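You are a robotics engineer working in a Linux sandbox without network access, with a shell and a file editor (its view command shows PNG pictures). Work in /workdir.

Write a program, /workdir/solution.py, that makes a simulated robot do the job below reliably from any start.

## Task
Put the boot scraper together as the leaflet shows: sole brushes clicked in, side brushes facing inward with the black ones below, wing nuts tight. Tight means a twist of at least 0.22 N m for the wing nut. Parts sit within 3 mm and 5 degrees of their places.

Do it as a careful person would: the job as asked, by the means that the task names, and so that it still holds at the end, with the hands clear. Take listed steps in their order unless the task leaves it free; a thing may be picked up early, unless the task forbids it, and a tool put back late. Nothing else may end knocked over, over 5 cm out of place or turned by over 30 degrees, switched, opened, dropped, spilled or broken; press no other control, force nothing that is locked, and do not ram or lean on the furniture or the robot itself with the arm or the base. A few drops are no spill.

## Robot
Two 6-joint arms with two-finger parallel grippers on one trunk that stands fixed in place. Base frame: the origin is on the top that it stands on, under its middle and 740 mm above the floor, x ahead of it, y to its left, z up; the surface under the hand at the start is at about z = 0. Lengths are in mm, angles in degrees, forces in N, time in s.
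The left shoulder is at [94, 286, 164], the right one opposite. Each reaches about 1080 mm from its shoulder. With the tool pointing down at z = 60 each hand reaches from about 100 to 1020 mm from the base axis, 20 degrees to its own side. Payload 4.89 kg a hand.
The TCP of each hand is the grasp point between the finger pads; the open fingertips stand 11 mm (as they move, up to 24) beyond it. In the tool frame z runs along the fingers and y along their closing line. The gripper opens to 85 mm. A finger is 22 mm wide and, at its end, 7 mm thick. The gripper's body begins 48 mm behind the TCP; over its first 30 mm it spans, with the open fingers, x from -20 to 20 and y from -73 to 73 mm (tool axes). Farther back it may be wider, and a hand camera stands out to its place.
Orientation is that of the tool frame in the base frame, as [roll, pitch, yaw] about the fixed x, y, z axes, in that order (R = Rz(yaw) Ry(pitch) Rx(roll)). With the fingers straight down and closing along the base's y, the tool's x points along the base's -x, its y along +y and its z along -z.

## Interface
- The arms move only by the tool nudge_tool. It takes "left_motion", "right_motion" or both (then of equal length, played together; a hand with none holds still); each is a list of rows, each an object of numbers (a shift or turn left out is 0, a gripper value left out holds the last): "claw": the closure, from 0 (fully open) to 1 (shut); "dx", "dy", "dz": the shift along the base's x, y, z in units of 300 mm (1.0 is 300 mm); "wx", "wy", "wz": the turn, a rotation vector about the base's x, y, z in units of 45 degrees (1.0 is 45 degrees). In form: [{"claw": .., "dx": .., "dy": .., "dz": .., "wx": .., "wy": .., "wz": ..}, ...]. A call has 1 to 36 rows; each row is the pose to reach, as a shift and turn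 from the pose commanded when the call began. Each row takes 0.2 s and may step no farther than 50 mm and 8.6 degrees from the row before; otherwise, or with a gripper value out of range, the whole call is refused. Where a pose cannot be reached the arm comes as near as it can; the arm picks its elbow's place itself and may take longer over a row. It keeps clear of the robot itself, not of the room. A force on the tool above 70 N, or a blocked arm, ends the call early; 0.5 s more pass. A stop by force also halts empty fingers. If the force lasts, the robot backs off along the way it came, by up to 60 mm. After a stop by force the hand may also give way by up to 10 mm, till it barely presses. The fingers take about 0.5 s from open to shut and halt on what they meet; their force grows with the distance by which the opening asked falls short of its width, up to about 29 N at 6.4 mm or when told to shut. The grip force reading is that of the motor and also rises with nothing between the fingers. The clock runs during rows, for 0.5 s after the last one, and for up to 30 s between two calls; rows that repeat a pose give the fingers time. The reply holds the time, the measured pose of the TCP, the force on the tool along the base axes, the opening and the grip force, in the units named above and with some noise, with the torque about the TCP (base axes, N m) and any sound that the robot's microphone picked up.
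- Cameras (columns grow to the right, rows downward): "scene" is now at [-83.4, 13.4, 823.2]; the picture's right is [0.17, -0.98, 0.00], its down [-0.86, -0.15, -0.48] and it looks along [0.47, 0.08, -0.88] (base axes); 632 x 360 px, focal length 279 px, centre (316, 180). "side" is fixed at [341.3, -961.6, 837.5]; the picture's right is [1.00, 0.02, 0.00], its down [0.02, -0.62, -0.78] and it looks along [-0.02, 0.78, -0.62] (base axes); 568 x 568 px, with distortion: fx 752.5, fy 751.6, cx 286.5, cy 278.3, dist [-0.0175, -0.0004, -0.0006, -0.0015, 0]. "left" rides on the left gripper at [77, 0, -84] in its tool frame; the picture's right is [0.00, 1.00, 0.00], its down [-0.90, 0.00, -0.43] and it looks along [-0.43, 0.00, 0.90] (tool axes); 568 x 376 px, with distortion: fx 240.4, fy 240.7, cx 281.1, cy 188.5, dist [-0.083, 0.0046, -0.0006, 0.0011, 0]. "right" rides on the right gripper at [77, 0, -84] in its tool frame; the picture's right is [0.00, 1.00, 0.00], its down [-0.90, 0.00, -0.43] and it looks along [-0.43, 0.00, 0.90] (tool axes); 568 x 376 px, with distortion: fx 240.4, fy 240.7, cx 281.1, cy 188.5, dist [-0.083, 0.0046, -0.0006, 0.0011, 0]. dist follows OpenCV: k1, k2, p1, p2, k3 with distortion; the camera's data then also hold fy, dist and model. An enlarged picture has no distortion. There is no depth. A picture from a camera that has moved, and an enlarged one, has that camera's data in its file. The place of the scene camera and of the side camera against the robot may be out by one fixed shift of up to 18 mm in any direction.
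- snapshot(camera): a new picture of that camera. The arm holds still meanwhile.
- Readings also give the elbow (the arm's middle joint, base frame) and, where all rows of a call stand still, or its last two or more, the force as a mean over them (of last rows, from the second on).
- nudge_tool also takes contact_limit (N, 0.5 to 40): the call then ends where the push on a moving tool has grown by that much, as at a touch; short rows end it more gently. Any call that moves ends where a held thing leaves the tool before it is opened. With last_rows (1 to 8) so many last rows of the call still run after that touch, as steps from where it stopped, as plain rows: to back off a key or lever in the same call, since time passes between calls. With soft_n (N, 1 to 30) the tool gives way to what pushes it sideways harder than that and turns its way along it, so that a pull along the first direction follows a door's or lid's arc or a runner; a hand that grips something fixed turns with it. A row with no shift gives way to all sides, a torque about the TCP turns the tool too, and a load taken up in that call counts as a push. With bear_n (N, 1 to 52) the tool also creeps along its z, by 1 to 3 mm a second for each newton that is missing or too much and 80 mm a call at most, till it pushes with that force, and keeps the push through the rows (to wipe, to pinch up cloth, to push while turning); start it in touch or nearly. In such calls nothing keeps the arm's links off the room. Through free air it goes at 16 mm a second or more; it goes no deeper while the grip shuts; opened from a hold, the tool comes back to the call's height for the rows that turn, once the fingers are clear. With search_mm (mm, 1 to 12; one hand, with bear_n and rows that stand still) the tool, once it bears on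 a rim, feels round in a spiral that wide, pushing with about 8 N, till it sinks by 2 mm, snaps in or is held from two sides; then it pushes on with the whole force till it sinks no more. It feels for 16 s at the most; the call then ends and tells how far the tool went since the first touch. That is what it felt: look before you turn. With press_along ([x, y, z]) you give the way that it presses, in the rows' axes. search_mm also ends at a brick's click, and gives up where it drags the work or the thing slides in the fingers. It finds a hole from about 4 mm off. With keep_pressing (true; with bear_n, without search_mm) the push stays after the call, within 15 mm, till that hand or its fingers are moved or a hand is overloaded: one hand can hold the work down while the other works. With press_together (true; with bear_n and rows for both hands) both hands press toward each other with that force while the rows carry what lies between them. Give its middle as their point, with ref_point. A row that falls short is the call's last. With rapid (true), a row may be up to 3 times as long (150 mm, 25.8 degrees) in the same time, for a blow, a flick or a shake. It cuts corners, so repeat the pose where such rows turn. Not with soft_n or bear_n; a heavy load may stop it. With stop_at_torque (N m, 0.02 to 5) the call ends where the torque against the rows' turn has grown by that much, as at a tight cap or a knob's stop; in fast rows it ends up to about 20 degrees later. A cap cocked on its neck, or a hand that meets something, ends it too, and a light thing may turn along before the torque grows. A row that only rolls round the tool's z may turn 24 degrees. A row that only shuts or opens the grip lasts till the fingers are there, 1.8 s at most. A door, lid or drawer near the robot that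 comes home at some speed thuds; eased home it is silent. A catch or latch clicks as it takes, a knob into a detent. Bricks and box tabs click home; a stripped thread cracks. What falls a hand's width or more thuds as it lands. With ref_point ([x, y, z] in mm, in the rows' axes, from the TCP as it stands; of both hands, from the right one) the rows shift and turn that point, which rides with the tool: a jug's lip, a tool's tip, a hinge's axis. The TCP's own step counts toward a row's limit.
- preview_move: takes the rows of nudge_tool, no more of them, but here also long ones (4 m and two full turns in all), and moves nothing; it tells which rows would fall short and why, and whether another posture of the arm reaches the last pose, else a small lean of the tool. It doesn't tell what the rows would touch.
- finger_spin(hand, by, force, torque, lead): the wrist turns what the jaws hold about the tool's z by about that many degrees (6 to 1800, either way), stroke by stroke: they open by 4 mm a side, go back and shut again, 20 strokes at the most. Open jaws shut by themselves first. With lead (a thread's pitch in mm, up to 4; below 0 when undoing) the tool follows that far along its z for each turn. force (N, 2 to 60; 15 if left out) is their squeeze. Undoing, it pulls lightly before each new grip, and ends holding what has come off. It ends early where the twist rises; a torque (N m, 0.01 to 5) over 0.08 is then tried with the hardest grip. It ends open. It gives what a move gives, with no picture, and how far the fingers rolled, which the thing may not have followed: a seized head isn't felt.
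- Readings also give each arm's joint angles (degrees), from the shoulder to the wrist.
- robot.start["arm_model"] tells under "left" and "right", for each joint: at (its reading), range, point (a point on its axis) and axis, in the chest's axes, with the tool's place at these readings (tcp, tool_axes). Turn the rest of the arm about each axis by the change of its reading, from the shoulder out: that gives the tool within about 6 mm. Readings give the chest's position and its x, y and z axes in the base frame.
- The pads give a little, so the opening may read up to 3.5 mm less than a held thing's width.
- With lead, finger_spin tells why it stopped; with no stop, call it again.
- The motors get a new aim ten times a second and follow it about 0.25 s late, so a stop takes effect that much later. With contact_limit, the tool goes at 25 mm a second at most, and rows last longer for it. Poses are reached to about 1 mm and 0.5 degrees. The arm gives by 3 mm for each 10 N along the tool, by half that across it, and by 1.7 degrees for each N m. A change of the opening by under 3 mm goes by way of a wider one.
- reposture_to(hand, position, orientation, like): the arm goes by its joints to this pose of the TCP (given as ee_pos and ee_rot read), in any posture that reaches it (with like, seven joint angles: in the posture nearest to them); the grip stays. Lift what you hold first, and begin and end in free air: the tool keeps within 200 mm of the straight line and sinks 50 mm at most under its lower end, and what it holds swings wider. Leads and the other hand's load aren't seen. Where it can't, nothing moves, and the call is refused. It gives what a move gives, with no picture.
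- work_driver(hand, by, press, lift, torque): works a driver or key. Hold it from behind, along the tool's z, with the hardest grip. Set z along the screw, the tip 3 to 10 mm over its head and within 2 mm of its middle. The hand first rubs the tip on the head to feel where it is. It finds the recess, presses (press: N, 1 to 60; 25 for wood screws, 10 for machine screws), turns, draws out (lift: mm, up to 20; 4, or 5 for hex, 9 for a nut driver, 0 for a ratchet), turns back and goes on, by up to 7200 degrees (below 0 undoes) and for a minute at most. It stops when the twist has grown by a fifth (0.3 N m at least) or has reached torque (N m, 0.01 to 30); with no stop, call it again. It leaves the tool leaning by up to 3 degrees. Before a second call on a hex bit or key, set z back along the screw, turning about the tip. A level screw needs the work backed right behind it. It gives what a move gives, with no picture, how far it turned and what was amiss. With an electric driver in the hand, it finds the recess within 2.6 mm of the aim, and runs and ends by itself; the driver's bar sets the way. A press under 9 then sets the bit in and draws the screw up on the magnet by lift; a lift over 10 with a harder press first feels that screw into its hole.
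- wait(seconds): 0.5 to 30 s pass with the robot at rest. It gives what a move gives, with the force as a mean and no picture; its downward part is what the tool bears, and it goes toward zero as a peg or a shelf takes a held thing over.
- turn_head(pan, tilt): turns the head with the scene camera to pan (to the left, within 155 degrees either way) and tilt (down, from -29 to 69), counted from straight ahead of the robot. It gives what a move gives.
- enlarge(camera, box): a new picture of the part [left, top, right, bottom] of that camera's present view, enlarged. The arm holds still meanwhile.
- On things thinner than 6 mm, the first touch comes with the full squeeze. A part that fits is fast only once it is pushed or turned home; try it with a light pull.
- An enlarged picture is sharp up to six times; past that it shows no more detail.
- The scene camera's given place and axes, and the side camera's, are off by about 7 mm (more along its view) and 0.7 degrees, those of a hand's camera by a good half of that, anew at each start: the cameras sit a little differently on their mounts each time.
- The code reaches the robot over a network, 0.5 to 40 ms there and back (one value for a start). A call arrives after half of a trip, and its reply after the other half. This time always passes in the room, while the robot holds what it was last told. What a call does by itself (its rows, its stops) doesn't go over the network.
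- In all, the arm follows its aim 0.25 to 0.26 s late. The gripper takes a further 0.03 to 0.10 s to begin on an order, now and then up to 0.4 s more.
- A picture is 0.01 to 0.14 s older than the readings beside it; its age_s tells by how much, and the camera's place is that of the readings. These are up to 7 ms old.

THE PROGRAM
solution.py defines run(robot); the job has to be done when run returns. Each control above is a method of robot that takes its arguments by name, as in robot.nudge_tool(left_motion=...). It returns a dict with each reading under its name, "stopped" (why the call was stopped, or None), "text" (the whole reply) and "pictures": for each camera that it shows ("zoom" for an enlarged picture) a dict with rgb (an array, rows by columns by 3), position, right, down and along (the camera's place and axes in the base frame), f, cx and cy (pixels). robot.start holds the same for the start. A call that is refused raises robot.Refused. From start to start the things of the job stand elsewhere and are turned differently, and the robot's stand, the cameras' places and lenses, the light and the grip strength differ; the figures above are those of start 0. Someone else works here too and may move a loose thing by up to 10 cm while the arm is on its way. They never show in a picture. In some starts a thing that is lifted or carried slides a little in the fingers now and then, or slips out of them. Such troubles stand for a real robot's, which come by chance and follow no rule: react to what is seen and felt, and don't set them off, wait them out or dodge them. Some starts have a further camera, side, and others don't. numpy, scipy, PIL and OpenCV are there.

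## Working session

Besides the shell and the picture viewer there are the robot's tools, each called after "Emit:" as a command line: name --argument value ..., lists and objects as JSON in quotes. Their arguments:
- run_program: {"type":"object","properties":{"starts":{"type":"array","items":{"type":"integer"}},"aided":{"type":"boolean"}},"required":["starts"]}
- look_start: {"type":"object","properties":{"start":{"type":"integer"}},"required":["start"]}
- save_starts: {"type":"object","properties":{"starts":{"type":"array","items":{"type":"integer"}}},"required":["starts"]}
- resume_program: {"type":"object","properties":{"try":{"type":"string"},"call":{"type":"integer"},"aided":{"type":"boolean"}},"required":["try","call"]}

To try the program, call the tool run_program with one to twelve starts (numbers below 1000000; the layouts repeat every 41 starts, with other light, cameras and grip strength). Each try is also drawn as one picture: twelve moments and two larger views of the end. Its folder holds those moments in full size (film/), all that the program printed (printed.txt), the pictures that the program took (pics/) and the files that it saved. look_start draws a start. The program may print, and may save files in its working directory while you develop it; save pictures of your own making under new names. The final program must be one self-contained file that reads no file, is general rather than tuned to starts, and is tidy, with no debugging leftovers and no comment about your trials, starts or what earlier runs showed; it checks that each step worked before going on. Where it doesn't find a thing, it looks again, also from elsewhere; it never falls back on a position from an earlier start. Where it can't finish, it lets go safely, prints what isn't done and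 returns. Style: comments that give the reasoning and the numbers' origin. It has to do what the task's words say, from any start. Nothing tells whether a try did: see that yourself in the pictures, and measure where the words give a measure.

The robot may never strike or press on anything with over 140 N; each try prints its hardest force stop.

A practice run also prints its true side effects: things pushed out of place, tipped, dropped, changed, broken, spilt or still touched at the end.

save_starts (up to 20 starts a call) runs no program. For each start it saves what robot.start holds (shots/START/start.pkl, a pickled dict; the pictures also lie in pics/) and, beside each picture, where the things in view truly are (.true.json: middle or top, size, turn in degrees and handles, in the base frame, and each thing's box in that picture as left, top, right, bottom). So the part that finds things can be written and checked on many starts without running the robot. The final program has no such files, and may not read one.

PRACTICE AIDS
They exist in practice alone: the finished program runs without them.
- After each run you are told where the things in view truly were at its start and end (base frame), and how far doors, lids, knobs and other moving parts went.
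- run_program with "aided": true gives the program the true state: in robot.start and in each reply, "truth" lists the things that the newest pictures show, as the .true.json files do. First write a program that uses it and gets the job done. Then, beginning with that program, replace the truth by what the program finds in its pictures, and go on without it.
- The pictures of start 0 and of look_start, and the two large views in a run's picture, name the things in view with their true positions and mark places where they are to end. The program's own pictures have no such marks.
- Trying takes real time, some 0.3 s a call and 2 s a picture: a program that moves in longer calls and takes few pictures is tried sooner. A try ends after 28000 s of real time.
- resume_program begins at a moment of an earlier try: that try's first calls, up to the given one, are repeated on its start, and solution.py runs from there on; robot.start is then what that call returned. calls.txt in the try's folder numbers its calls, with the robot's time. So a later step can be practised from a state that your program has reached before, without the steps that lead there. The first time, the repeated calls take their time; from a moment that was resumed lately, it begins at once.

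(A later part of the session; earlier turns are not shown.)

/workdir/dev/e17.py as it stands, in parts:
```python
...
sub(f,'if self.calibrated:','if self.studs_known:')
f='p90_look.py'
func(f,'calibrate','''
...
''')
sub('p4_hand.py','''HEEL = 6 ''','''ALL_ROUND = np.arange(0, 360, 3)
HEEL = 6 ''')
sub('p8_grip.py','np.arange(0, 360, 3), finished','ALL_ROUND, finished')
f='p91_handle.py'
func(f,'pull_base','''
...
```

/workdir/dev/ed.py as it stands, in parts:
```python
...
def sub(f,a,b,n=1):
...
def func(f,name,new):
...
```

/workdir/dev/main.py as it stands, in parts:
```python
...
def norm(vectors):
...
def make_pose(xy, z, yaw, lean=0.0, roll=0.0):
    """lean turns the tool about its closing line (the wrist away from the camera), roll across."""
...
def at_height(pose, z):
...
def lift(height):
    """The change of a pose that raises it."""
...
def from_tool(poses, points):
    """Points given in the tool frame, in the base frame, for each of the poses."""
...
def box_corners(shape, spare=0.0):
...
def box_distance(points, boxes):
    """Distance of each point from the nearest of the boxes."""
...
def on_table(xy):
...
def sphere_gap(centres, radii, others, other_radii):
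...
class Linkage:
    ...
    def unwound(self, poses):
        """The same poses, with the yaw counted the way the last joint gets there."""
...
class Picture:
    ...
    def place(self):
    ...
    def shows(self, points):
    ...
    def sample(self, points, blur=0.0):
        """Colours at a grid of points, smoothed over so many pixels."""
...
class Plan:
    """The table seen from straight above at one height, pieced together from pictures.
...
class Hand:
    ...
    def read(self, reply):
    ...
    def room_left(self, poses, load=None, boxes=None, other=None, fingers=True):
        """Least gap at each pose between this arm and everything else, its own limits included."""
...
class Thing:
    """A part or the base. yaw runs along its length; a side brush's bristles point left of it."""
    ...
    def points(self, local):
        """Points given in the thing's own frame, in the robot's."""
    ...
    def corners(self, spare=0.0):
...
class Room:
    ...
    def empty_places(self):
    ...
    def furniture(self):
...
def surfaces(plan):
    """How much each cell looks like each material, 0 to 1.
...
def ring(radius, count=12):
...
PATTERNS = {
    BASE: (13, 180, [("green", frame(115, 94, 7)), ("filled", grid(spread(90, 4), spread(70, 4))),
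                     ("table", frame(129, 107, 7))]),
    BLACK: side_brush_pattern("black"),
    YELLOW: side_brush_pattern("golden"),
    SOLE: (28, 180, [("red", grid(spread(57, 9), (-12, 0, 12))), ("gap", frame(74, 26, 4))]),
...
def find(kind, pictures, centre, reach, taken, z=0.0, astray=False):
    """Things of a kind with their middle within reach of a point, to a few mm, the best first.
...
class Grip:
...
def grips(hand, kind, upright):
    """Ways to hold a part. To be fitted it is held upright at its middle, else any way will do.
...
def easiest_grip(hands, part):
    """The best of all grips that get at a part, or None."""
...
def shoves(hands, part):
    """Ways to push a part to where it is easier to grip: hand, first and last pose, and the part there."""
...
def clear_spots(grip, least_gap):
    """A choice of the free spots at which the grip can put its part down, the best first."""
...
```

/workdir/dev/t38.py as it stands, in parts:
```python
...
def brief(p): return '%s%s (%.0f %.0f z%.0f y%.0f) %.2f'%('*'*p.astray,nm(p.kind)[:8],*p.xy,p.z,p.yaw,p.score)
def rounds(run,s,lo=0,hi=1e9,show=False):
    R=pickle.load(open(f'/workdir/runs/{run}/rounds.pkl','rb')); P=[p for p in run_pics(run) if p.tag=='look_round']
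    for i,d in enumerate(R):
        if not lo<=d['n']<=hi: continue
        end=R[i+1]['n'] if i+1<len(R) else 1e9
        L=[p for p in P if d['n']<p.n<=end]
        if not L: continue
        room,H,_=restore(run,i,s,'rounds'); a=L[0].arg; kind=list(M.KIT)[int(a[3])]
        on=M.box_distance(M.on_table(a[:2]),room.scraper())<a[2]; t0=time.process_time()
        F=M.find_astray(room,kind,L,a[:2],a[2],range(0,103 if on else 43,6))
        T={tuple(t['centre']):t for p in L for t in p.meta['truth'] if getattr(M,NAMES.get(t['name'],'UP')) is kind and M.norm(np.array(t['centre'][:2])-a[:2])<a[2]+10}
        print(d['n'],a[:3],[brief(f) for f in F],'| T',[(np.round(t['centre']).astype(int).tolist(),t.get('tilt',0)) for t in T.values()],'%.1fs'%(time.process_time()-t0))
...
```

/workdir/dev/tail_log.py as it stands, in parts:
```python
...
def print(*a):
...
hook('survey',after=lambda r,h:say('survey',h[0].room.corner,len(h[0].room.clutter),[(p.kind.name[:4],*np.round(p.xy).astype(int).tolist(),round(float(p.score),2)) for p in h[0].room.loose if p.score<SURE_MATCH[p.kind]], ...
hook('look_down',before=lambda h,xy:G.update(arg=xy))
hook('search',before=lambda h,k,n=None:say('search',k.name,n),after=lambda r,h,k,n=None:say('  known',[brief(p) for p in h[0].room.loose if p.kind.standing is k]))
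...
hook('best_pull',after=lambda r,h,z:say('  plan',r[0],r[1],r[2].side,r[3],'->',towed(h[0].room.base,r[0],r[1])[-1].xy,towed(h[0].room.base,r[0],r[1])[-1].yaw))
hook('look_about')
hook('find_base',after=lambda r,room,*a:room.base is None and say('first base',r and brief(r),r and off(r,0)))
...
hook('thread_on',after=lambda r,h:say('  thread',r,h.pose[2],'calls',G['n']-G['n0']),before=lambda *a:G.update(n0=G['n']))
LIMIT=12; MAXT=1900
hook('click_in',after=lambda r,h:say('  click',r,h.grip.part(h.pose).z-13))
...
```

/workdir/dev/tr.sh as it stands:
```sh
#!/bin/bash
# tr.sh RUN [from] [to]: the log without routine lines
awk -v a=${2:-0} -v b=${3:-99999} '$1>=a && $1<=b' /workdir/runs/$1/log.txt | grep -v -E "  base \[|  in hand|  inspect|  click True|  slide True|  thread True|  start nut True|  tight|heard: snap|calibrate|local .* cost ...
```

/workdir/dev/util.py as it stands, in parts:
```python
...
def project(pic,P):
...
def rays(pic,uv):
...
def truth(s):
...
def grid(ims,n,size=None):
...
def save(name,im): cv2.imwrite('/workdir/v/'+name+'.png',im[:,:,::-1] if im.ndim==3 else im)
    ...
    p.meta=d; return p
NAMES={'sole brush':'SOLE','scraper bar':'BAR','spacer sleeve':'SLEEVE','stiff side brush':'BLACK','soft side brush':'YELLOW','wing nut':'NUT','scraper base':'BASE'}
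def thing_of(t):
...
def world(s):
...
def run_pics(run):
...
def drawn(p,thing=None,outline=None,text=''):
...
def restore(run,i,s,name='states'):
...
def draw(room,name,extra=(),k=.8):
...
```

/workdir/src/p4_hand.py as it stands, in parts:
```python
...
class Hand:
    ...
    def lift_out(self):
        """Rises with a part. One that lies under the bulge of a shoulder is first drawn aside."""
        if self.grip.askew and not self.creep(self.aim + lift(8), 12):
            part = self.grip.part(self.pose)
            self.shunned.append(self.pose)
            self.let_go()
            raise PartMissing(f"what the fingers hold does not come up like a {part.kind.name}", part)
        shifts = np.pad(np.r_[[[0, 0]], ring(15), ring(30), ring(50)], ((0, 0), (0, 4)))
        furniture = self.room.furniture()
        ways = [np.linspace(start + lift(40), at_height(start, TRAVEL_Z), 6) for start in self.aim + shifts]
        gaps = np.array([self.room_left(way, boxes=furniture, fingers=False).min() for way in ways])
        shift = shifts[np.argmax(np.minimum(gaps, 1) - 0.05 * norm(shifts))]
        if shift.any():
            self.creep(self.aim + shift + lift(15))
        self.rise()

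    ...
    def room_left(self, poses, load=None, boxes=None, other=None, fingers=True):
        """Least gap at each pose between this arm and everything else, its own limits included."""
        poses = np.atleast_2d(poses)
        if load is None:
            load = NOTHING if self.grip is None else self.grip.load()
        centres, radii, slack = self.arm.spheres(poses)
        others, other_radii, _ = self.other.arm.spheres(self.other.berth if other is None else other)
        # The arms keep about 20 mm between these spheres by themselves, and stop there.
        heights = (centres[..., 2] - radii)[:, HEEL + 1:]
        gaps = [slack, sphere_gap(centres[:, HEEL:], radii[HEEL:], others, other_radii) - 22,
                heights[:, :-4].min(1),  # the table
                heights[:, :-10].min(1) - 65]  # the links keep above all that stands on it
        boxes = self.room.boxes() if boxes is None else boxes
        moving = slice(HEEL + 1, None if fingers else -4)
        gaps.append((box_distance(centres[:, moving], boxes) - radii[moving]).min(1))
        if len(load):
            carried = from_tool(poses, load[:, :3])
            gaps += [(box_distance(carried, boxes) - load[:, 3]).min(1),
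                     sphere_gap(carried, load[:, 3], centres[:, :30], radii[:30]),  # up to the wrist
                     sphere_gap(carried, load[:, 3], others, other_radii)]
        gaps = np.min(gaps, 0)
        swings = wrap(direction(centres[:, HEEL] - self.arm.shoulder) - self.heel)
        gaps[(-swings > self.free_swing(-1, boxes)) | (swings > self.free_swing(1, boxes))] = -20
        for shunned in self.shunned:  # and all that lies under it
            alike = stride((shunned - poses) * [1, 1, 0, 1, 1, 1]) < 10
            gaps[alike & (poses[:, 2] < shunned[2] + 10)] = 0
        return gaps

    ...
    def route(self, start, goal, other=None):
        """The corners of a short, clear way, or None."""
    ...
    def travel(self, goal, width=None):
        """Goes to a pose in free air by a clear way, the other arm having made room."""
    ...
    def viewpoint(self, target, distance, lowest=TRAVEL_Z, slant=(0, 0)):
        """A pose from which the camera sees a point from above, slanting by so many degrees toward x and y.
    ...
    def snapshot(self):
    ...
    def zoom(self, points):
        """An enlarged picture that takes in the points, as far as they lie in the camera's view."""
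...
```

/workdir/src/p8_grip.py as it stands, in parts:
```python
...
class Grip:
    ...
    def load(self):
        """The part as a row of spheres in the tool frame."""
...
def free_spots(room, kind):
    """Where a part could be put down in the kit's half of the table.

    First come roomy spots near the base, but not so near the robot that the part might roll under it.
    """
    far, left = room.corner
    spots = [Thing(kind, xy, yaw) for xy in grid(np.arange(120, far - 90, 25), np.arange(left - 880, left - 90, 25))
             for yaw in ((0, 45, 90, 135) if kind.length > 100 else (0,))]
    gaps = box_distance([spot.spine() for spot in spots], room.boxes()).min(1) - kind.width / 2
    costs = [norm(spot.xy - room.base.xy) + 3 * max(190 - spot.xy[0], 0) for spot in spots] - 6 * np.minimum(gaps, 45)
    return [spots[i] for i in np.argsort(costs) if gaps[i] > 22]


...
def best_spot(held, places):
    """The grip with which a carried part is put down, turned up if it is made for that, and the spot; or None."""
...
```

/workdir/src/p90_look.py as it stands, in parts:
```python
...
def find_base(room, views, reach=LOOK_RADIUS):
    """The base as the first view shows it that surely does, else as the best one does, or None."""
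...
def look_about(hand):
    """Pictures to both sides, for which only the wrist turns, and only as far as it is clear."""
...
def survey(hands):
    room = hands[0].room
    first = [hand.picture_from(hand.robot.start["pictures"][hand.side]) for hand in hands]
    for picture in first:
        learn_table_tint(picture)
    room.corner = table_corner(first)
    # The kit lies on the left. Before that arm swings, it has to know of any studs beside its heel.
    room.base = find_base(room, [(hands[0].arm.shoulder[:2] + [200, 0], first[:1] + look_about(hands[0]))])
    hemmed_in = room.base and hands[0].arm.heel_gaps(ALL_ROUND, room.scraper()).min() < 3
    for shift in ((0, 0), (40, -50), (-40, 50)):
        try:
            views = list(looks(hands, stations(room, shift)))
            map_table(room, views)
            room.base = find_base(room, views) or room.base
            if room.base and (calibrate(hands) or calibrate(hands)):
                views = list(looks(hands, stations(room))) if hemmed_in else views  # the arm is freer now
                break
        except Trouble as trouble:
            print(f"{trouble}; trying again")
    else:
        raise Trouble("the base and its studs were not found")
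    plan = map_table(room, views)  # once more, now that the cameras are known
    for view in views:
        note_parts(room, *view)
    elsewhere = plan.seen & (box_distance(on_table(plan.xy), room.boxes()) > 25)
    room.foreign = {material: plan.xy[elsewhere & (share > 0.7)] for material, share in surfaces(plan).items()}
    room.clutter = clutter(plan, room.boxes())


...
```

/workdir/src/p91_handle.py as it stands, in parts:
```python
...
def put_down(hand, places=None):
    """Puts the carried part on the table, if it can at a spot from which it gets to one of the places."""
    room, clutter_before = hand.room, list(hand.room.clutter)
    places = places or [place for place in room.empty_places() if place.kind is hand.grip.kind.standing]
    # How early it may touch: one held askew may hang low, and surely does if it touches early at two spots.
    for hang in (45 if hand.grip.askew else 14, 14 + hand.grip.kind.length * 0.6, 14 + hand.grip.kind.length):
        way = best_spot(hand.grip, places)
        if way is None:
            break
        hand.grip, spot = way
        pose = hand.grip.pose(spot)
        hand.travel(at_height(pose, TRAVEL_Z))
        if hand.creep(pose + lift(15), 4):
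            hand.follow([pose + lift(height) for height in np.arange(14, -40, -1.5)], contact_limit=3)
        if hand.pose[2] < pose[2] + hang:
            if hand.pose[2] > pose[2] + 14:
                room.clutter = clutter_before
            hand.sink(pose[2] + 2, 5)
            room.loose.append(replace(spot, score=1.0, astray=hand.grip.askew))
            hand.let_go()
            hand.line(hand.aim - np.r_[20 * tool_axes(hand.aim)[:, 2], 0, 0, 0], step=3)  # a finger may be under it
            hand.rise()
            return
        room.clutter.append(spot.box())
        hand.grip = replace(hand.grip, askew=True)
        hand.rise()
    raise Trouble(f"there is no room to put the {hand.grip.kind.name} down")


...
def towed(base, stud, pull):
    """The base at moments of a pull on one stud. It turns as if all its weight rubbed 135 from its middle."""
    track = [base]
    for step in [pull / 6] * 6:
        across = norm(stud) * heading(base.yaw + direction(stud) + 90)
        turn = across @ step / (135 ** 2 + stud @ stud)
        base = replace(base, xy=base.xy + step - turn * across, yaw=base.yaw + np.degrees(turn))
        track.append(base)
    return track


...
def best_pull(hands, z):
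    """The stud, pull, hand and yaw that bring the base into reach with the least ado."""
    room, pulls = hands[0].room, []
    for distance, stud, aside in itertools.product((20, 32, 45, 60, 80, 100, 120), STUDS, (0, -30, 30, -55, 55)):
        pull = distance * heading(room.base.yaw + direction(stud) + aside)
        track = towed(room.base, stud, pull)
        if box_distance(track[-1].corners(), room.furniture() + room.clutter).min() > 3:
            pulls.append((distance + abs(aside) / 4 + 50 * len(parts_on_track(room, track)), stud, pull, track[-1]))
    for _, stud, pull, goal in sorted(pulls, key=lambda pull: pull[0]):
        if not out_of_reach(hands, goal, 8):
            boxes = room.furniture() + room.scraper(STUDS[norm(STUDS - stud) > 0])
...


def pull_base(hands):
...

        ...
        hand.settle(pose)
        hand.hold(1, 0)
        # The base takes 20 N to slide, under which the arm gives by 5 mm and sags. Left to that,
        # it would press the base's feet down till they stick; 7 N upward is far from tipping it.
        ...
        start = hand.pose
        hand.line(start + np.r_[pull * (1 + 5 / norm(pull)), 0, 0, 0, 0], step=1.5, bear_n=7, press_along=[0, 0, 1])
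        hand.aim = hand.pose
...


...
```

View /workdir/v/a.png

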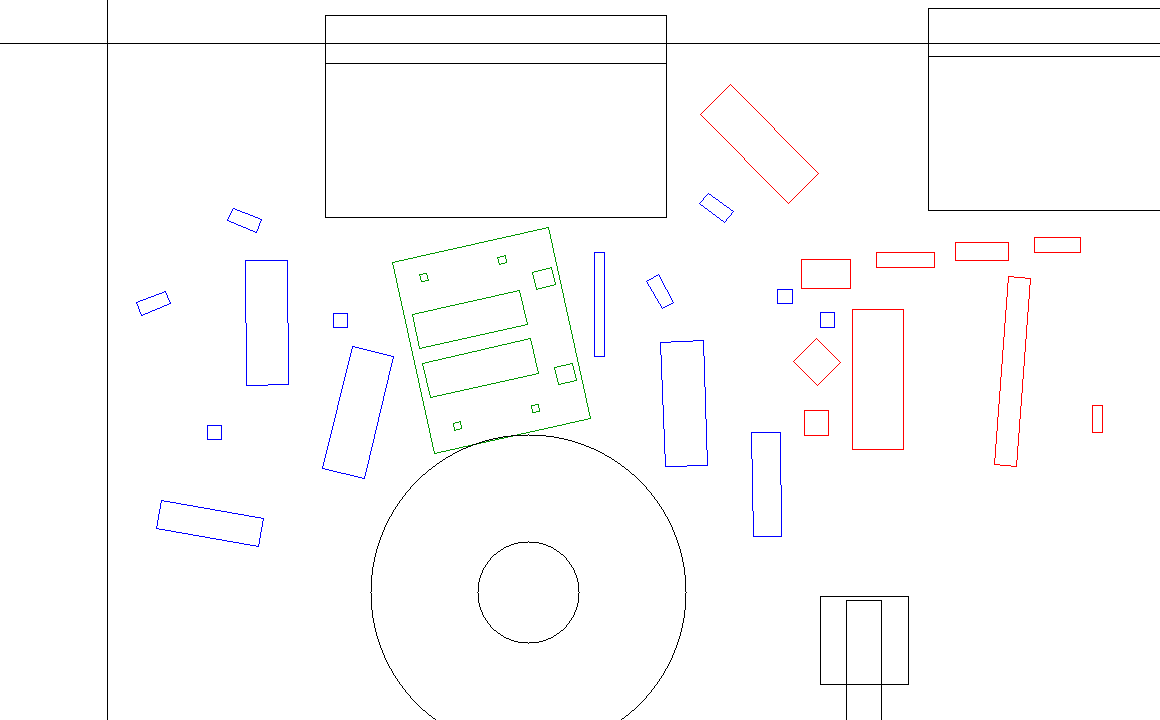

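```bash
cd /workdir; cp -r src src_032; cat > dev/e18.py <<'E'
from ed import *
sub('p91_handle.py','rubbed 135 from','rubbed 85 from')
sub('p91_handle.py','(135 ** 2 + stud @ stud)','(85 ** 2 + stud @ stud)')
sub('p91_handle.py','the arm gives by 5 mm and sags','the arm gives by 6 mm and sags')
sub('p91_handle.py','(1 + 5 / norm(pull))','(1 + 6 / norm(pull))')
sub('p91_handle.py','''        if box_distance(track[-1].corners(), room.furniture() + room.clutter).min() > 3:
''','''        turn = abs(track[-1].yaw - room.base.yaw)
        if turn < 20 and box_distance(track[-1].corners(), room.furniture() + room.clutter).min() > 3:
''')
func('p90_look.py','look_down','''
def look_down(hands, xy, slant=(0, 0)):
    """A wide and an enlarged picture of the table round a point, or none if no hand gets there."""
    target = np.r_[xy, 20.0]
    left_first = xy[1] > hands[0].room.corner[1] - 560
    for hand in hands if left_first else hands[::-1]:
        found = hand.viewpoint(target, 400, 300, slant)
        if found is not None and hand.route(hand.aim, found[0]):
            hand.travel(found[0])
            return [hand.snapshot(), hand.zoom(target + on_table(ring(190, 18)))]
    return []
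''')
func('p90_look.py','look_about','''
def look_past(hand, xy):
    """Pictures of a point under an arm, which stands still while the other one takes them."""
    hand.berth, hand.parked = hand.pose, True
    try:
        return look_down([hand.other], xy, (20, 15 * hand.arm.inward))
    except Trouble:
        return []
    finally:
        hand.berth, hand.parked = hand.berths[0], False
''')
sub('p90_look.py','''    room.base = find_base(room, [(hands[0].arm.shoulder[:2] + [200, 0], first[:1] + look_about(hands[0]))])
''','''    ahead = hands[0].arm.shoulder[:2] + [200, 0]
    room.base = find_base(room, [(ahead, first[:1] + look_past(hands[0], ahead))])
''')
sub('p4_hand.py','''            carried = from_tool(poses, load[:, :3])
            gaps += [(box_distance(carried, boxes) - load[:, 3]).min(1),
                     sphere_gap(carried, load[:, 3], centres[:, :30], radii[:30]),  # up to the wrist
                     sphere_gap(carried, load[:, 3], others, other_radii)]
''','''            carried, corners = from_tool(poses, load[:, :3]), 1.4 * load[:, 3]
            gaps += [(box_distance(carried, boxes) - load[:, 3]).min(1),
                     sphere_gap(carried, corners, centres[:, :30], radii[:30]),  # up to the wrist
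                     sphere_gap(carried, corners, others, other_radii)]
''')
sub('p4_hand.py','np.r_[[[0, 0]], ring(15), ring(30), ring(50)]','np.r_[[[0, 0]], ring(12), ring(25), ring(40), ring(60)]')
sub('p8_grip.py','''    First come roomy spots near the base, but not so near the robot that the part might roll under it.
''','''    First come roomy spots near the base, but not so near the robot that the part might roll under it.
    Those with less than 22 round the part come last.
''')
sub('p8_grip.py','''    return [spots[i] for i in np.argsort(costs) if gaps[i] > 22]''','''    return [spots[i] for i in np.argsort(costs + 1000 * (gaps < 22)) if gaps[i] > 10]''')
sub('p91_handle.py','''        way = best_spot(hand.grip, places)
        if way is None:
            break
''','''        way = best_spot(hand.grip, places)
        if way is None:  # then a spot at which it has touched early will have to do
            room.clutter = list(clutter_before)
            way = best_spot(hand.grip, places)
        if way is None:
            break
''')
E
cd dev; python3 e18.py; sed -i "s/hook('look_about')/hook('look_past')/; s/hook('look_down',before=lambda h,xy:/hook('look_down',before=lambda h,xy,s=0:/" tail_log.py; sed 's/MAXT=1900/MAXT=330/' tail_log.py > tail_short.py; ./build.sh tail_log.py; python3 lint.py; python3 t59.py $(seq 0 29) | grep -v "no pull"
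```

```text
unused top ['run']
Trouble unused [] []
BaseLost unused [] []
PartLost unused [] []
PartMissing unused [] []
Linkage unused [] []
Camera unused [] []
Picture unused [] []
Plan unused [] []
Hand unused [] []
Kind unused [] []
Thing unused [] []
Place unused [] []
Room unused [] []
Outline unused [] []
Sighting unused [] []
Grip unused [] []
undefined []
lines 2344 long []
1 [95. 65.] [ 22. -39.] aside 0 left 30 moves [ 22. -39.] 0.0 ['yellow side brush'] 2.6s
3 [-95.  65.] [17. 27.] aside 0 left 330 moves [17. 27.] 0.0 ['black side brush'] 3.6s
7 [ 95. -35.] [ 26. -18.] aside 0 left 240 moves [ 26. -18.] 0.0 [] 8.8s
12 [95. 65.] [ 11. -17.] aside 0 left 30 moves [ 11. -17.] 0.0 [] 2.4s
14 [ 95. -35.] [ 30. -12.] aside 0 left 75 moves [ 30. -12.] 0.0 [] 9.0s
18 [-95.  65.] [29. 34.] aside 0 left 135 moves [29. 34.] 0.0 [] 2.3s
20 [95. 65.] [ 36. -48.] aside 0 right 210 moves [ 36. -48.] 0.0 ['black side brush'] 3.8s
24 [ 95. -35.] [ 43. -13.] aside 0 left 75 moves [ 43. -13.] -0.0 [] 11.5s
25 [ 95. -35.] [ 92. -38.] aside -0 left 75 moves [ 92. -38.] 0.0 ['yellow side brush', 'scraper bar'] 1.7s
26 [-95. -35.] [95. 74.] aside 30 left 135 moves [101.  48.] 15.4 ['scraper bar'] 2.7s
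27 [95. 65.] [ 69. -41.] aside 30 left 240 moves [ 51. -53.] 10.9 ['yellow side brush', 'sleeve', 'scraper bar'] 2.8s
```

```bash
cd /workdir/dev; cat > t63.py <<'E'
from util import *; import main as M, time
from dataclasses import replace
np.set_printoptions(precision=1,suppress=True,linewidth=200)
room,H,d=restore('032_start66',0,25)
g=d['hands'][1]['grip']; H[1].grip=M.Grip(H[1],M.YELLOW,g[1],g[2],g[3],g[1],askew=True); H[0].parked=True
t0=time.time(); w=M.best_spot(H[1].grip,[p for p in room.empty_places() if p.kind is M.YELLOW]); print(w and (w[1].xy,w[1].yaw),time.time()-t0)
# lift
H[1].aim=H[1].pose=np.array([216.4,307.5,30.6,*M.make_pose((0,0),0,186.3,24)[3:]]); H[1].aim=H[1].arm.unwound(H[1].aim)
for sh in(0,12,15,25,40): 
    st=H[1].aim+[sh,0,0,0,0,0]; print(sh,H[1].room_left(np.linspace(st+M.lift(40),M.at_height(st,180),6),boxes=room.furniture(),fingers=False))
for s in range(30):
    room,H=world(s); out=[]
    for h in H:
        g=next(M.grips(h,M.YELLOW,True)); S=list(M.clear_spots(g,4)); out.append(len(S))
    print(s,out,end='; ',flush=True)
E
python3 t63.py
```

```text
(array([445., 181.]), 225) 1.1793184280395508
0 [-62.9 -54.1 -47.2 -34.5 -28.7 -20.4]
12 [-51.7 -43.4 -37.4 -26.2 -17.8  -9.4]
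15 [-48.9 -40.9 -34.8 -23.9 -15.   -7.1]
25 [-39.3 -32.2 -26.1 -16.2  -6.    0.9]
40 [-24.7 -18.8 -12.6  -3.9   7.   13.1]
0 [25, 24]; 1 [45, 44]; 2 [44, 55]; 3 [48, 47]; 4 [53, 51]; 5 [41, 42]; 6 [37, 42]; 7 [29, 40]; 8 [41, 44]; 9 [25, 27]; 10 [49, 57]; 11 [38, 40]; 12 [53, 54]; 13 [39, 41]; 14 [10, 32]; 15 [39, 38]; 16 [41, 39]; 17 [18, 20]; 18 [36, 34]; 19 [40, 41]; 20 [30, 27]; 21 [46, 46]; 22 [36, 42]; 23 [54, 53]; 24 [22, 38]; 25 [28, 24]; 26 [29, 26]; 27 [40, 38]; 28 [48, 66]; 29 [27, 42]; 
```

```bash
cd /workdir/dev; ls ../runs/029_start27; cat t32.py; W=200 ./tr.sh 029_start27 | tail -30
```

```text
all.txt
calls.txt
data.pkl
film
film.png
log.txt
pics
printed.txt
rounds.pkl
solution.py
states.pkl
from util import *; import main as M, sys
P=run_pics(sys.argv[1]); a,b=int(sys.argv[2]),int(sys.argv[3])
L=[p for p in P if a<=p.n<=b][:8]
print([(p.n,p.tag) for p in L])
save('a',grid([drawn(p) for p in L],int(sys.argv[4]) if len(sys.argv)>4 else 2,(568,376)))
 795 1564 round [323.4 296. ] 170 []
 821 1612 known ['yellow s (325 707 z0 y90) 0.96', '*U.yellow (224 -259 z0 y147) 0.38']
 821 1612 CLOSE *U.yellow (224 -259 z0 y147) 0.38
 829 1623 round [ 223.6 -258.5] 45 []
 829 1623 T look_closely : the yellow side brush is not where it seemed to be
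 829 1623 search yellow side brush [ 223.6 -258.5]
 837 1635 round [ 223.6 -258.5] 120 ['*U.yellow (289 -340 z20 y177) 0.41 ', '*U.yellow (285 -298 z14 y1) 0.41 ']
 846 1656 round [323.4 296. ] 170 []
 871 1702 known ['yellow s (325 707 z0 y90) 0.96', '*U.yellow (294 -278 z0 y2) 0.45']
 871 1702 CLOSE *U.yellow (294 -278 z0 y2) 0.45
 879 1712 round [ 293.9 -277.8] 45 ['*U.yellow (304 -318 z24 y178) 0.41 ']
 887 1722 round [ 304.3 -318.2] 45 ['*U.yellow (300 -310 z0 y10) 0.41 ', '*U.yellow (310 -350 z39 y-0) 0.41 ']
 887 1722 PICK left *U.yellow (300 -310 z0 y10) 0.41 o 42 cost 101.95
 893 1742 T pick_up : the fingers did not close on the yellow side brush
 895 1747 search yellow side brush [ 299.9 -310.3]
 903 1756 round [ 299.9 -310.3] 120 ['*U.yellow (390 -366 z22 y90) 0.40 ', '*U.yellow (278 -385 z25 y90) 0.38 ']
 913 1775 round [323.4 296. ] 170 []
 938 1821 known ['yellow s (325 707 z0 y90) 0.96', '*U.yellow (299 -281 z0 y3) 0.41']
 938 1821 CLOSE *U.yellow (299 -281 z0 y3) 0.41
 946 1830 round [ 298.6 -280.9] 45 ['*U.yellow (307 -322 z30 y0) 0.43 ', '*U.yellow (351 -290 z42 y0) 0.38 ']
 954 1840 round [ 306.6 -322.1] 45 ['*U.yellow (311 -355 z39 y177) 0.41 ', '*U.yellow (300 -313 z6 y10) 0.40 ']
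 962 1851 round [ 310.7 -355.3] 45 ['*U.yellow (316 -340 z31 y0) 0.42 ', '*U.yellow (315 -385 z36 y-0) 0.40 ']
 962 1851 PICK left *U.yellow (316 -340 z31 y0) 0.42 o 42 cost -100
 968 1871 T pick_up : the fingers did not close on the yellow side brush
 970 1875 search yellow side brush [ 315.7 -339.6]
 978 1886 round [ 315.7 -339.6] 120 ['*U.yellow (393 -376 z24 y88) 0.40 ', '*U.yellow (283 -370 z22 y87) 0.38 ']
 988 1908 round [323.4 296. ] 170 []
1013 1951 known ['yellow s (325 707 z0 y90) 0.96', '*U.yellow (393 -376 z24 y88) 0.40']
1013 1951 ENOUGH
1013 1951 END cpu 440.06 real 2592.10 pics 364
```

```bash
cd /workdir/dev; sed -i 's/186.3,24)/186.3,-24)/; /^for s in range(30)/,$d' t63.py; python3 t63.py; W=170 ./tr.sh 029_start27 660 800 | head -20; python3 t32.py 029_start27 675 692
```

```text
(array([445., 181.]), 225) 0.9327127933502197
0 [ 16.1   0.9 -11.4 -19.3 -21.5 -17.5]
12 [24.2 10.2 -0.9 -7.9 -9.8 -6.3]
15 [26.3 12.6  1.8 -5.  -6.8 -3.5]
25 [33.7 20.8 10.8  4.7  3.   6. ]
40 [45.4 33.6 24.7 19.2 17.8 20.5]
 671 1330 FITTED black side brush (-81.5, 15)
 671 1330 PICK left yellow s (633 739 z0 y32) 0.95 o 66 cost 0
 681 1350 ! ['heard: thud'] None
 682 1351 ! [] stopped in row 3 (left hand): the held thing left the tool; the commanded pose is now the measured one
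 682 1351 T pick_up : the yellow side brush has slipped out of the fingers
 682 1351 search yellow side brush [631.7 738.8]
 689 1361 round [631.7 738.8] 120 []
 697 1376 round [323.4 296. ] 170 []
 700 1391 known ['yellow s (325 707 z0 y90) 0.96', '*yellow s (659 647 z0 y239) 0.40']
 700 1391 CLOSE *yellow s (659 647 z0 y239) 0.40
 708 1409 round [659. 647.2] 45 ['*U.yellow (624 645 z0 y36) 0.36 ']
 716 1419 round [624.4 645.3] 45 []
 716 1419 T look_closely : the yellow side brush is not where it seemed to be
 716 1419 search yellow side brush [659. 647.2]
 723 1426 round [659. 647.2] 120 []
 733 1445 round [323.4 296. ] 170 []
 736 1460 known ['yellow s (325 707 z0 y90) 0.96', '*yellow s (660 648 z0 y240) 0.36']
 736 1460 CLOSE *yellow s (660 648 z0 y240) 0.36
 743 1474 round [660.3 648.2] 45 ['*U.yellow (626 647 z0 y36) 0.37 ']
 751 1483 round [625.8 646.6] 45 []
[(680, 'seen_in_hand'), (684, 'look_round'), (685, 'look_round'), (687, 'look_round'), (689, 'look_round'), (691, 'look_round')]
```

View /workdir/v/a.png

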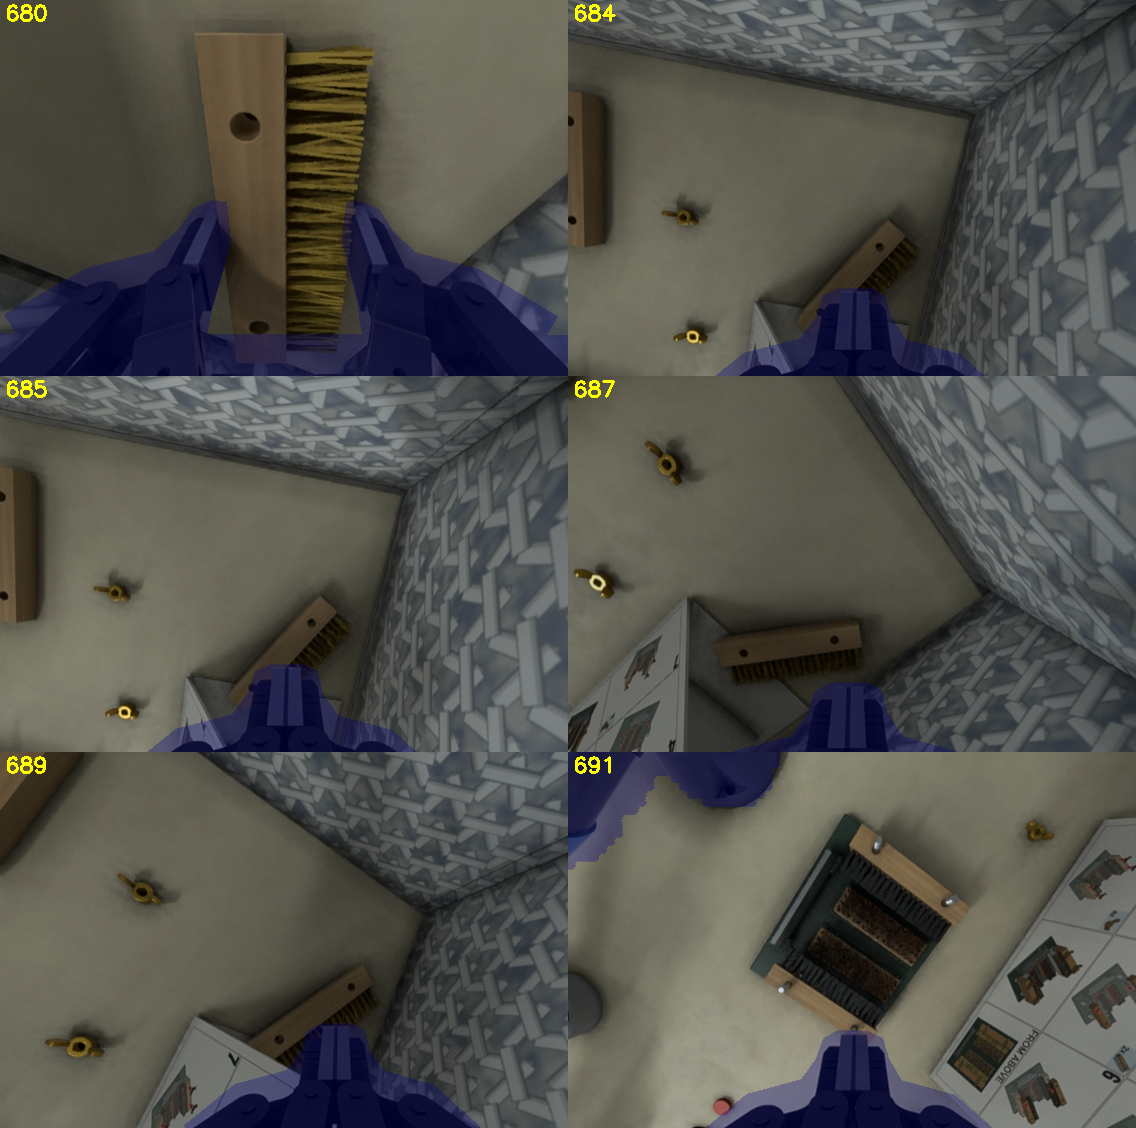

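```bash
cd /workdir/dev; cat > t64.py <<'E'
from util import *; import main as M, time
from t38 import brief
np.set_printoptions(precision=2,suppress=True,linewidth=200)
run='029_start27'
R=pickle.load(open(f'/workdir/runs/{run}/rounds.pkl','rb')); P=[p for p in run_pics(run) if p.tag=='look_round']
for i in (0,2,4):
    d=R[i]; L=[p for p in P if d['n']<p.n<=R[i+1]['n']]
    room,H,_=restore(run,i,27,'rounds'); a=L[0].arg
    T=[t for p in L for t in p.meta['truth'] if t['name']=='soft side brush' and t['centre'][0]>500][:1]
    print(d['n'],a,[(t['centre'],t['yaw'],t.get('tilt')) for t in T])
    F=M.find(M.YELLOW,L,a[:2],a[2],room.furniture(),0,True); print([brief(f) for f in F])
    th=thing_of(T[0]); th.z=0
    for p in L:
        plan=M.Plan([p],th.xy-150,th.xy+150,24,4.); S=M.surfaces(plan); o=[]
        for name,pts in M.PATTERNS[M.YELLOW][2][:2]:
            at=np.round((th.points(M.on_table(pts))[:,:2]-plan.low)/4).astype(int); seen=plan.seen[at[:,1],at[:,0]]
            o.append((name,round(seen.mean(),2),round(float(S[name][at[:,1],at[:,0]][seen].mean()),2),np.median(plan.tint[at[:,1],at[:,0]][seen],0)))
        print('   ',p.n,o)
print(room.corner,np.array(room.fixtures))
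th.astray=True; room.loose.append(th)
g=M.easiest_grip(H,th); print(g and (g.hand.side,g.local,g.cost,g.opening))
print([ (w[0].side,w[3].xy) for w in M.shoves(H,th)])
draw(room,'b')
E
python3 t64.py
```

```text
90 [495. 381.  45.   1.] []
[]Traceback (most recent call last):
  File "/workdir/dev/t64.py", line 12, in <module>
    th=thing_of(T[0]); th.z=0
                ~^^^
IndexError: list index out of range
```

```bash
cd /workdir/dev; python3 - <<'E'
import re
s=open('t64.py').read()
s=s.replace("for i in (0,2,4):","for i in [i for i,d in enumerate(R) if d['n'] in (682,700,716,736)]:")
s=s.replace("th=thing_of(T[0]); th.z=0","th=M.Thing(M.YELLOW,np.array([652.,635]),239.)")
open('t64.py','w').write(s)
E
python3 t64.py
```

```text
682 [631.67 738.81 120.     4.  ] []
['*yellow s (652 635 z0 y239) 0.79']
    684 [('golden', np.float64(0.44), 1.0, array([ 0.22, -0.78, -1.95], dtype=float32)), ('wood', np.float64(0.75), 1.0, array([ 0.16, -0.19, -0.92], dtype=float32))]
    685 [('golden', np.float64(0.44), 1.0, array([ 0.21, -0.78, -1.79], dtype=float32)), ('wood', np.float64(0.75), 1.0, array([ 0.16, -0.19, -0.81], dtype=float32))]
    687 [('golden', np.float64(1.0), 0.97, array([ 0.23, -0.67, -2.02], dtype=float32)), ('wood', np.float64(1.0), 0.96, array([ 0.16, -0.21, -1.04], dtype=float32))]
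    689 [('golden', np.float64(0.48), 0.83, array([ 0.21, -0.65, -1.87], dtype=float32)), ('wood', np.float64(1.0), 0.9, array([ 0.17, -0.21, -0.99], dtype=float32))]
700 [658.96 647.22  45.     4.  ] []
['*yellow s (653 637 z0 y239) 0.61']
    703 [('golden', np.float64(1.0), 1.0, array([ 0.23, -0.83, -1.84], dtype=float32)), ('wood', np.float64(1.0), 0.98, array([ 0.16, -0.18, -0.78], dtype=float32))]
    704 [('golden', np.float64(1.0), 1.0, array([ 0.24, -0.82, -1.93], dtype=float32)), ('wood', np.float64(1.0), 0.98, array([ 0.16, -0.19, -0.84], dtype=float32))]
    706 [('golden', np.float64(1.0), 0.97, array([ 0.24, -0.68, -2.07], dtype=float32)), ('wood', np.float64(1.0), 0.96, array([ 0.16, -0.21, -1.  ], dtype=float32))]
    708 [('golden', np.float64(1.0), 0.09, array([-0.04,  0.12, -0.04], dtype=float32)), ('wood', np.float64(1.0), 0.4, array([-0.03,  0.11, -0.46], dtype=float32))]
716 [658.96 647.22 120.     4.  ] []
['*yellow s (653 637 z0 y239) 0.56']
    718 [('golden', np.float64(1.0), 1.0, array([ 0.24, -0.78, -1.96], dtype=float32)), ('wood', np.float64(1.0), 1.0, array([ 0.16, -0.19, -0.9 ], dtype=float32))]
    719 [('golden', np.float64(1.0), 0.99, array([ 0.22, -0.75, -1.88], dtype=float32)), ('wood', np.float64(1.0), 0.99, array([ 0.16, -0.2 , -0.92], dtype=float32))]
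    721 [('golden', np.float64(1.0), 0.97, array([ 0.21, -0.72, -1.68], dtype=float32)), ('wood', np.float64(1.0), 0.96, array([ 0.16, -0.19, -0.75], dtype=float32))]
    723 [('golden', np.float64(1.0), 0.0, array([-0.04,  0.12, -0.09], dtype=float32)), ('wood', np.float64(1.0), 0.25, array([-0.04,  0.12, -0.15], dtype=float32))]
736 [660.33 648.23  45.     4.  ] []
['*yellow s (653 636 z0 y239) 0.59']
    738 [('golden', np.float64(1.0), 1.0, array([ 0.24, -0.81, -1.96], dtype=float32)), ('wood', np.float64(1.0), 0.98, array([ 0.16, -0.19, -0.84], dtype=float32))]
    739 [('golden', np.float64(1.0), 1.0, array([ 0.24, -0.81, -2.03], dtype=float32)), ('wood', np.float64(1.0), 0.98, array([ 0.16, -0.2 , -0.88], dtype=float32))]
    741 [('golden', np.float64(1.0), 0.96, array([ 0.21, -0.72, -1.88], dtype=float32)), ('wood', np.float64(1.0), 0.96, array([ 0.16, -0.2 , -0.86], dtype=float32))]
    743 [('golden', np.float64(1.0), 0.05, array([-0.05,  0.12, -0.04], dtype=float32)), ('wood', np.float64(1.0), 0.4, array([-0.03,  0.11, -0.45], dtype=float32))]
[736. 836.] [[ 633.5  -393.      1.     -0.     96.5   213.    265.      0.59    0.81]
 [ 760.   -393.      1.     -0.     30.    213.    265.      0.      0.  ]
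 [ 627.5   378.      1.     -0.     96.5   213.    265.      0.59    0.81]
 [ 754.    378.      1.     -0.     30.    213.    265.      0.      0.  ]]
('left', array([ -2.58,  -1.72,  31.08,   8.  , -12.  ,   0.  ]), np.float32(55.10663), 69)
[]
```

```bash
cd /workdir/dev; cat > t65.py <<'E'
from util import *; import main as M
print([int(max(world(s)[0].corner[1]-p.xy[1] for p in world(s)[0].loose)) for s in range(30)])
room,H,_=restore('029_start27',0,27,'rounds')
P=[p for p in run_pics('029_start27') if p.n in(687,703,706,708)]
ims=[]
for p in P:
    im=drawn(p)
    for sh in room.fixtures[2:3]:
        c=M.box_corners(sh)
        for a,b in((0,2),(2,7),(2,6)):
            for u in p.project(np.linspace(c[a],c[b],80)): cv2.circle(im,tuple(np.round(u).astype(int)),1,(255,0,0),-1)
    ims.append(im)
save('a',grid(ims,2,(568,376)))
E
python3 t65.py
```

```text
[863, 836, 821, 807, 800, 817, 817, 826, 819, 819, 787, 862, 822, 805, 835, 809, 801, 856, 826, 812, 802, 812, 853, 796, 812, 889, 837, 822, 823, 798]
```

View /workdir/v/a.png

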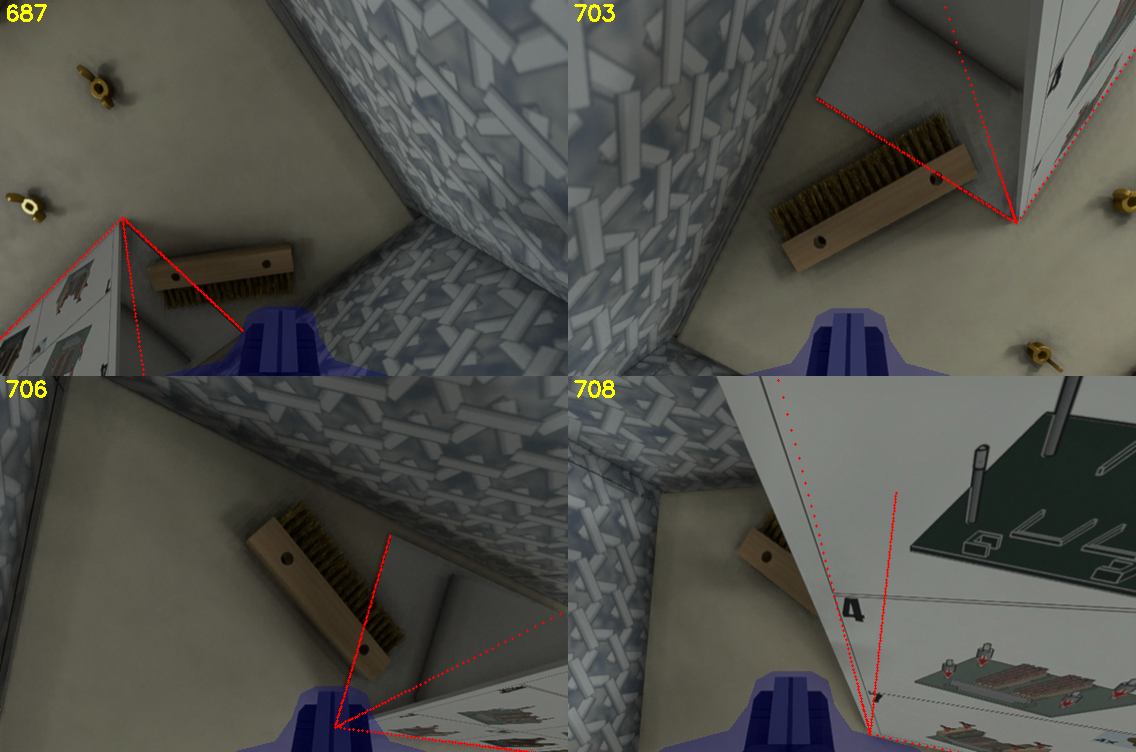

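```bash
cd /workdir/dev; cat > t66.py <<'E'
from util import *; import main as M
np.set_printoptions(precision=1,suppress=True,linewidth=200)
P={p.n:p for p in run_pics('029_start27') if p.n in(687,703,706,708)}
E={687:((122,218),(120,376)),703:((450,222),(467,0)),706:((338,350),(568,279)),708:((302,359),(152,0))}
N=[]
for n,e in E.items():
    p=P[n]; k=np.array(p.rgb.shape[1::-1])/[568,376]; r=p.rays(np.array(e)*k); nn=np.cross(*r); N.append(nn/np.linalg.norm(nn))
    print(n,p.place,p.rgb.shape,[p.place+x*(588-p.place[1])/x[1] for x in r], p.place+r[0]*(-p.place[2]/r[0][2]))
u,s,v=np.linalg.svd(np.array(N)); print(v[-1]*100,s*100, np.degrees(np.arctan2(v[-1][2],v[-1][0])))
for s in (27,0,5): print([ {k:t[k] for k in t if k in('name','centre','size','yaw','tilt','foot_top_z')} for t in truth(s) if t['name'] not in NAMES and ('leaf' in t['name'] or 'easel' in t['name'] or 'stand' in t['name'] or 'instr' in t['name'])])
E
python3 t66.py
```

```text
687 [579.8 785.5 338.8] (377, 568, 3) [array([531.2, 588. ,  -3.6]), array([627.7, 588. , 162. ])] [531.7 590.1   0. ]
703 [657.9 646.2 278.8] (377, 568, 3) [array([526.2, 588. ,  -8.2]), array([645.6, 588. , 195.5])] [529.9 589.7   0. ]
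706 [625.7 742.9 273.6] (377, 568, 3) [array([532.4, 588. ,   0.4]), array([642.5, 588. , 185.3])] [532.3 587.8   0. ]
708 [611.1 544.3 278.4] (377, 568, 3) [array([534.7, 588. ,  16.4]), array([656.7, 588. , 224.8])] [529.9 590.7   0. ]
[-50.7  -0.  -86.2] [173.  100.4   0.6] -120.45503761351412
[]
[]
[]
```

```bash
cd /workdir/dev; cat > t67.py <<'E'
from util import *; import main as M, sys, itertools
np.set_printoptions(precision=1,suppress=True,linewidth=200)
ims=[]
for run in sys.argv[1:]:
    s=int(run.split('start')[1]); P=run_pics(run); last={p.meta['side']:p.camera.mount for p in P}
    L=[p for p in P if p.tag=='look_down'][:18]
    for p in L: p.camera.mount=last[p.meta['side']]
    room,H=world(s%41)
    sh=max(room.fixtures[::2],key=lambda b:b[1]); c=M.box_corners(sh)
    u,v=np.meshgrid(np.linspace(.03,.97,200),np.arange(10,250,2.))
    def pts(a,dx,v=v,u=u): return c[0]+(c[2]-c[0])*u[...,None]+v[...,None]*np.array([np.cos(np.radians(a)),0,np.sin(np.radians(a))])+[dx,0,0]
    res=[]
    for a in np.arange(50,70,1.):
      for dx in (-3,0,3,6):
        X=pts(a,dx); V=[]
        for p in L:
            m=p.shows(X)
            if m.mean()>.15:
                g=p.sample(X,.8).mean(-1); V.append((g-cv2.GaussianBlur(g,(0,0),5),m,p.place))
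        sc=[]
        for (g,m,pl),(h,n,pl2) in itertools.combinations(V,2):
            k=m&n
            if k.sum()>2000 and np.linalg.norm(pl-pl2)>50: sc.append(np.corrcoef(g[k],h[k])[0,1])
        res.append((np.mean(sc) if sc else 0,a,dx))
    b=max(res); print(run,'corner',room.corner,'front',c[0][0],'best %.2f angle %.0f dx %.0f'%b,flush=True)
    U,V=np.meshgrid(np.linspace(-.05,1.05,230),np.arange(360,-20,-2.)); X=pts(b[1],b[2],V,U)
    p=max(L,key=lambda p:p.shows(X).mean()); ims.append(np.uint8(p.sample(X)*p.shows(X)[...,None])[:,::-1])
save('a',grid(ims,5))
E
python3 t67.py 029_start20 029_start21 029_start22 029_start23 029_start24 029_start25 029_start27 029_start28 029_start29 026_start165
```

```text
029_start20 corner [736. 936.] front 523.7016964034333 best 0.85 angle 60 dx 0
029_start21 corner [736. 636.] front 531.0 best 0.80 angle 60 dx -3
029_start22 corner [736. 536.] front 531.0 best 0.81 angle 60 dx -3
029_start23 corner [736. 632.] front 498.0 best 0.42 angle 59 dx 0
029_start24 corner [736. 536.] front 512.6370401406188 best 0.70 angle 60 dx -3
029_start25 corner [736. 936.] front 528.0 best 0.86 angle 60 dx -3
029_start27 corner [736. 836.] front 531.0 best 0.90 angle 60 dx -3
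029_start28 corner [736. 536.] front 531.0 best 0.86 angle 60 dx 0
029_start29 corner [736. 536.] front 531.0 best 0.69 angle 59 dx -3
026_start165 corner [736. 736.] front 531.0 best 0.72 angle 61 dx 0
```

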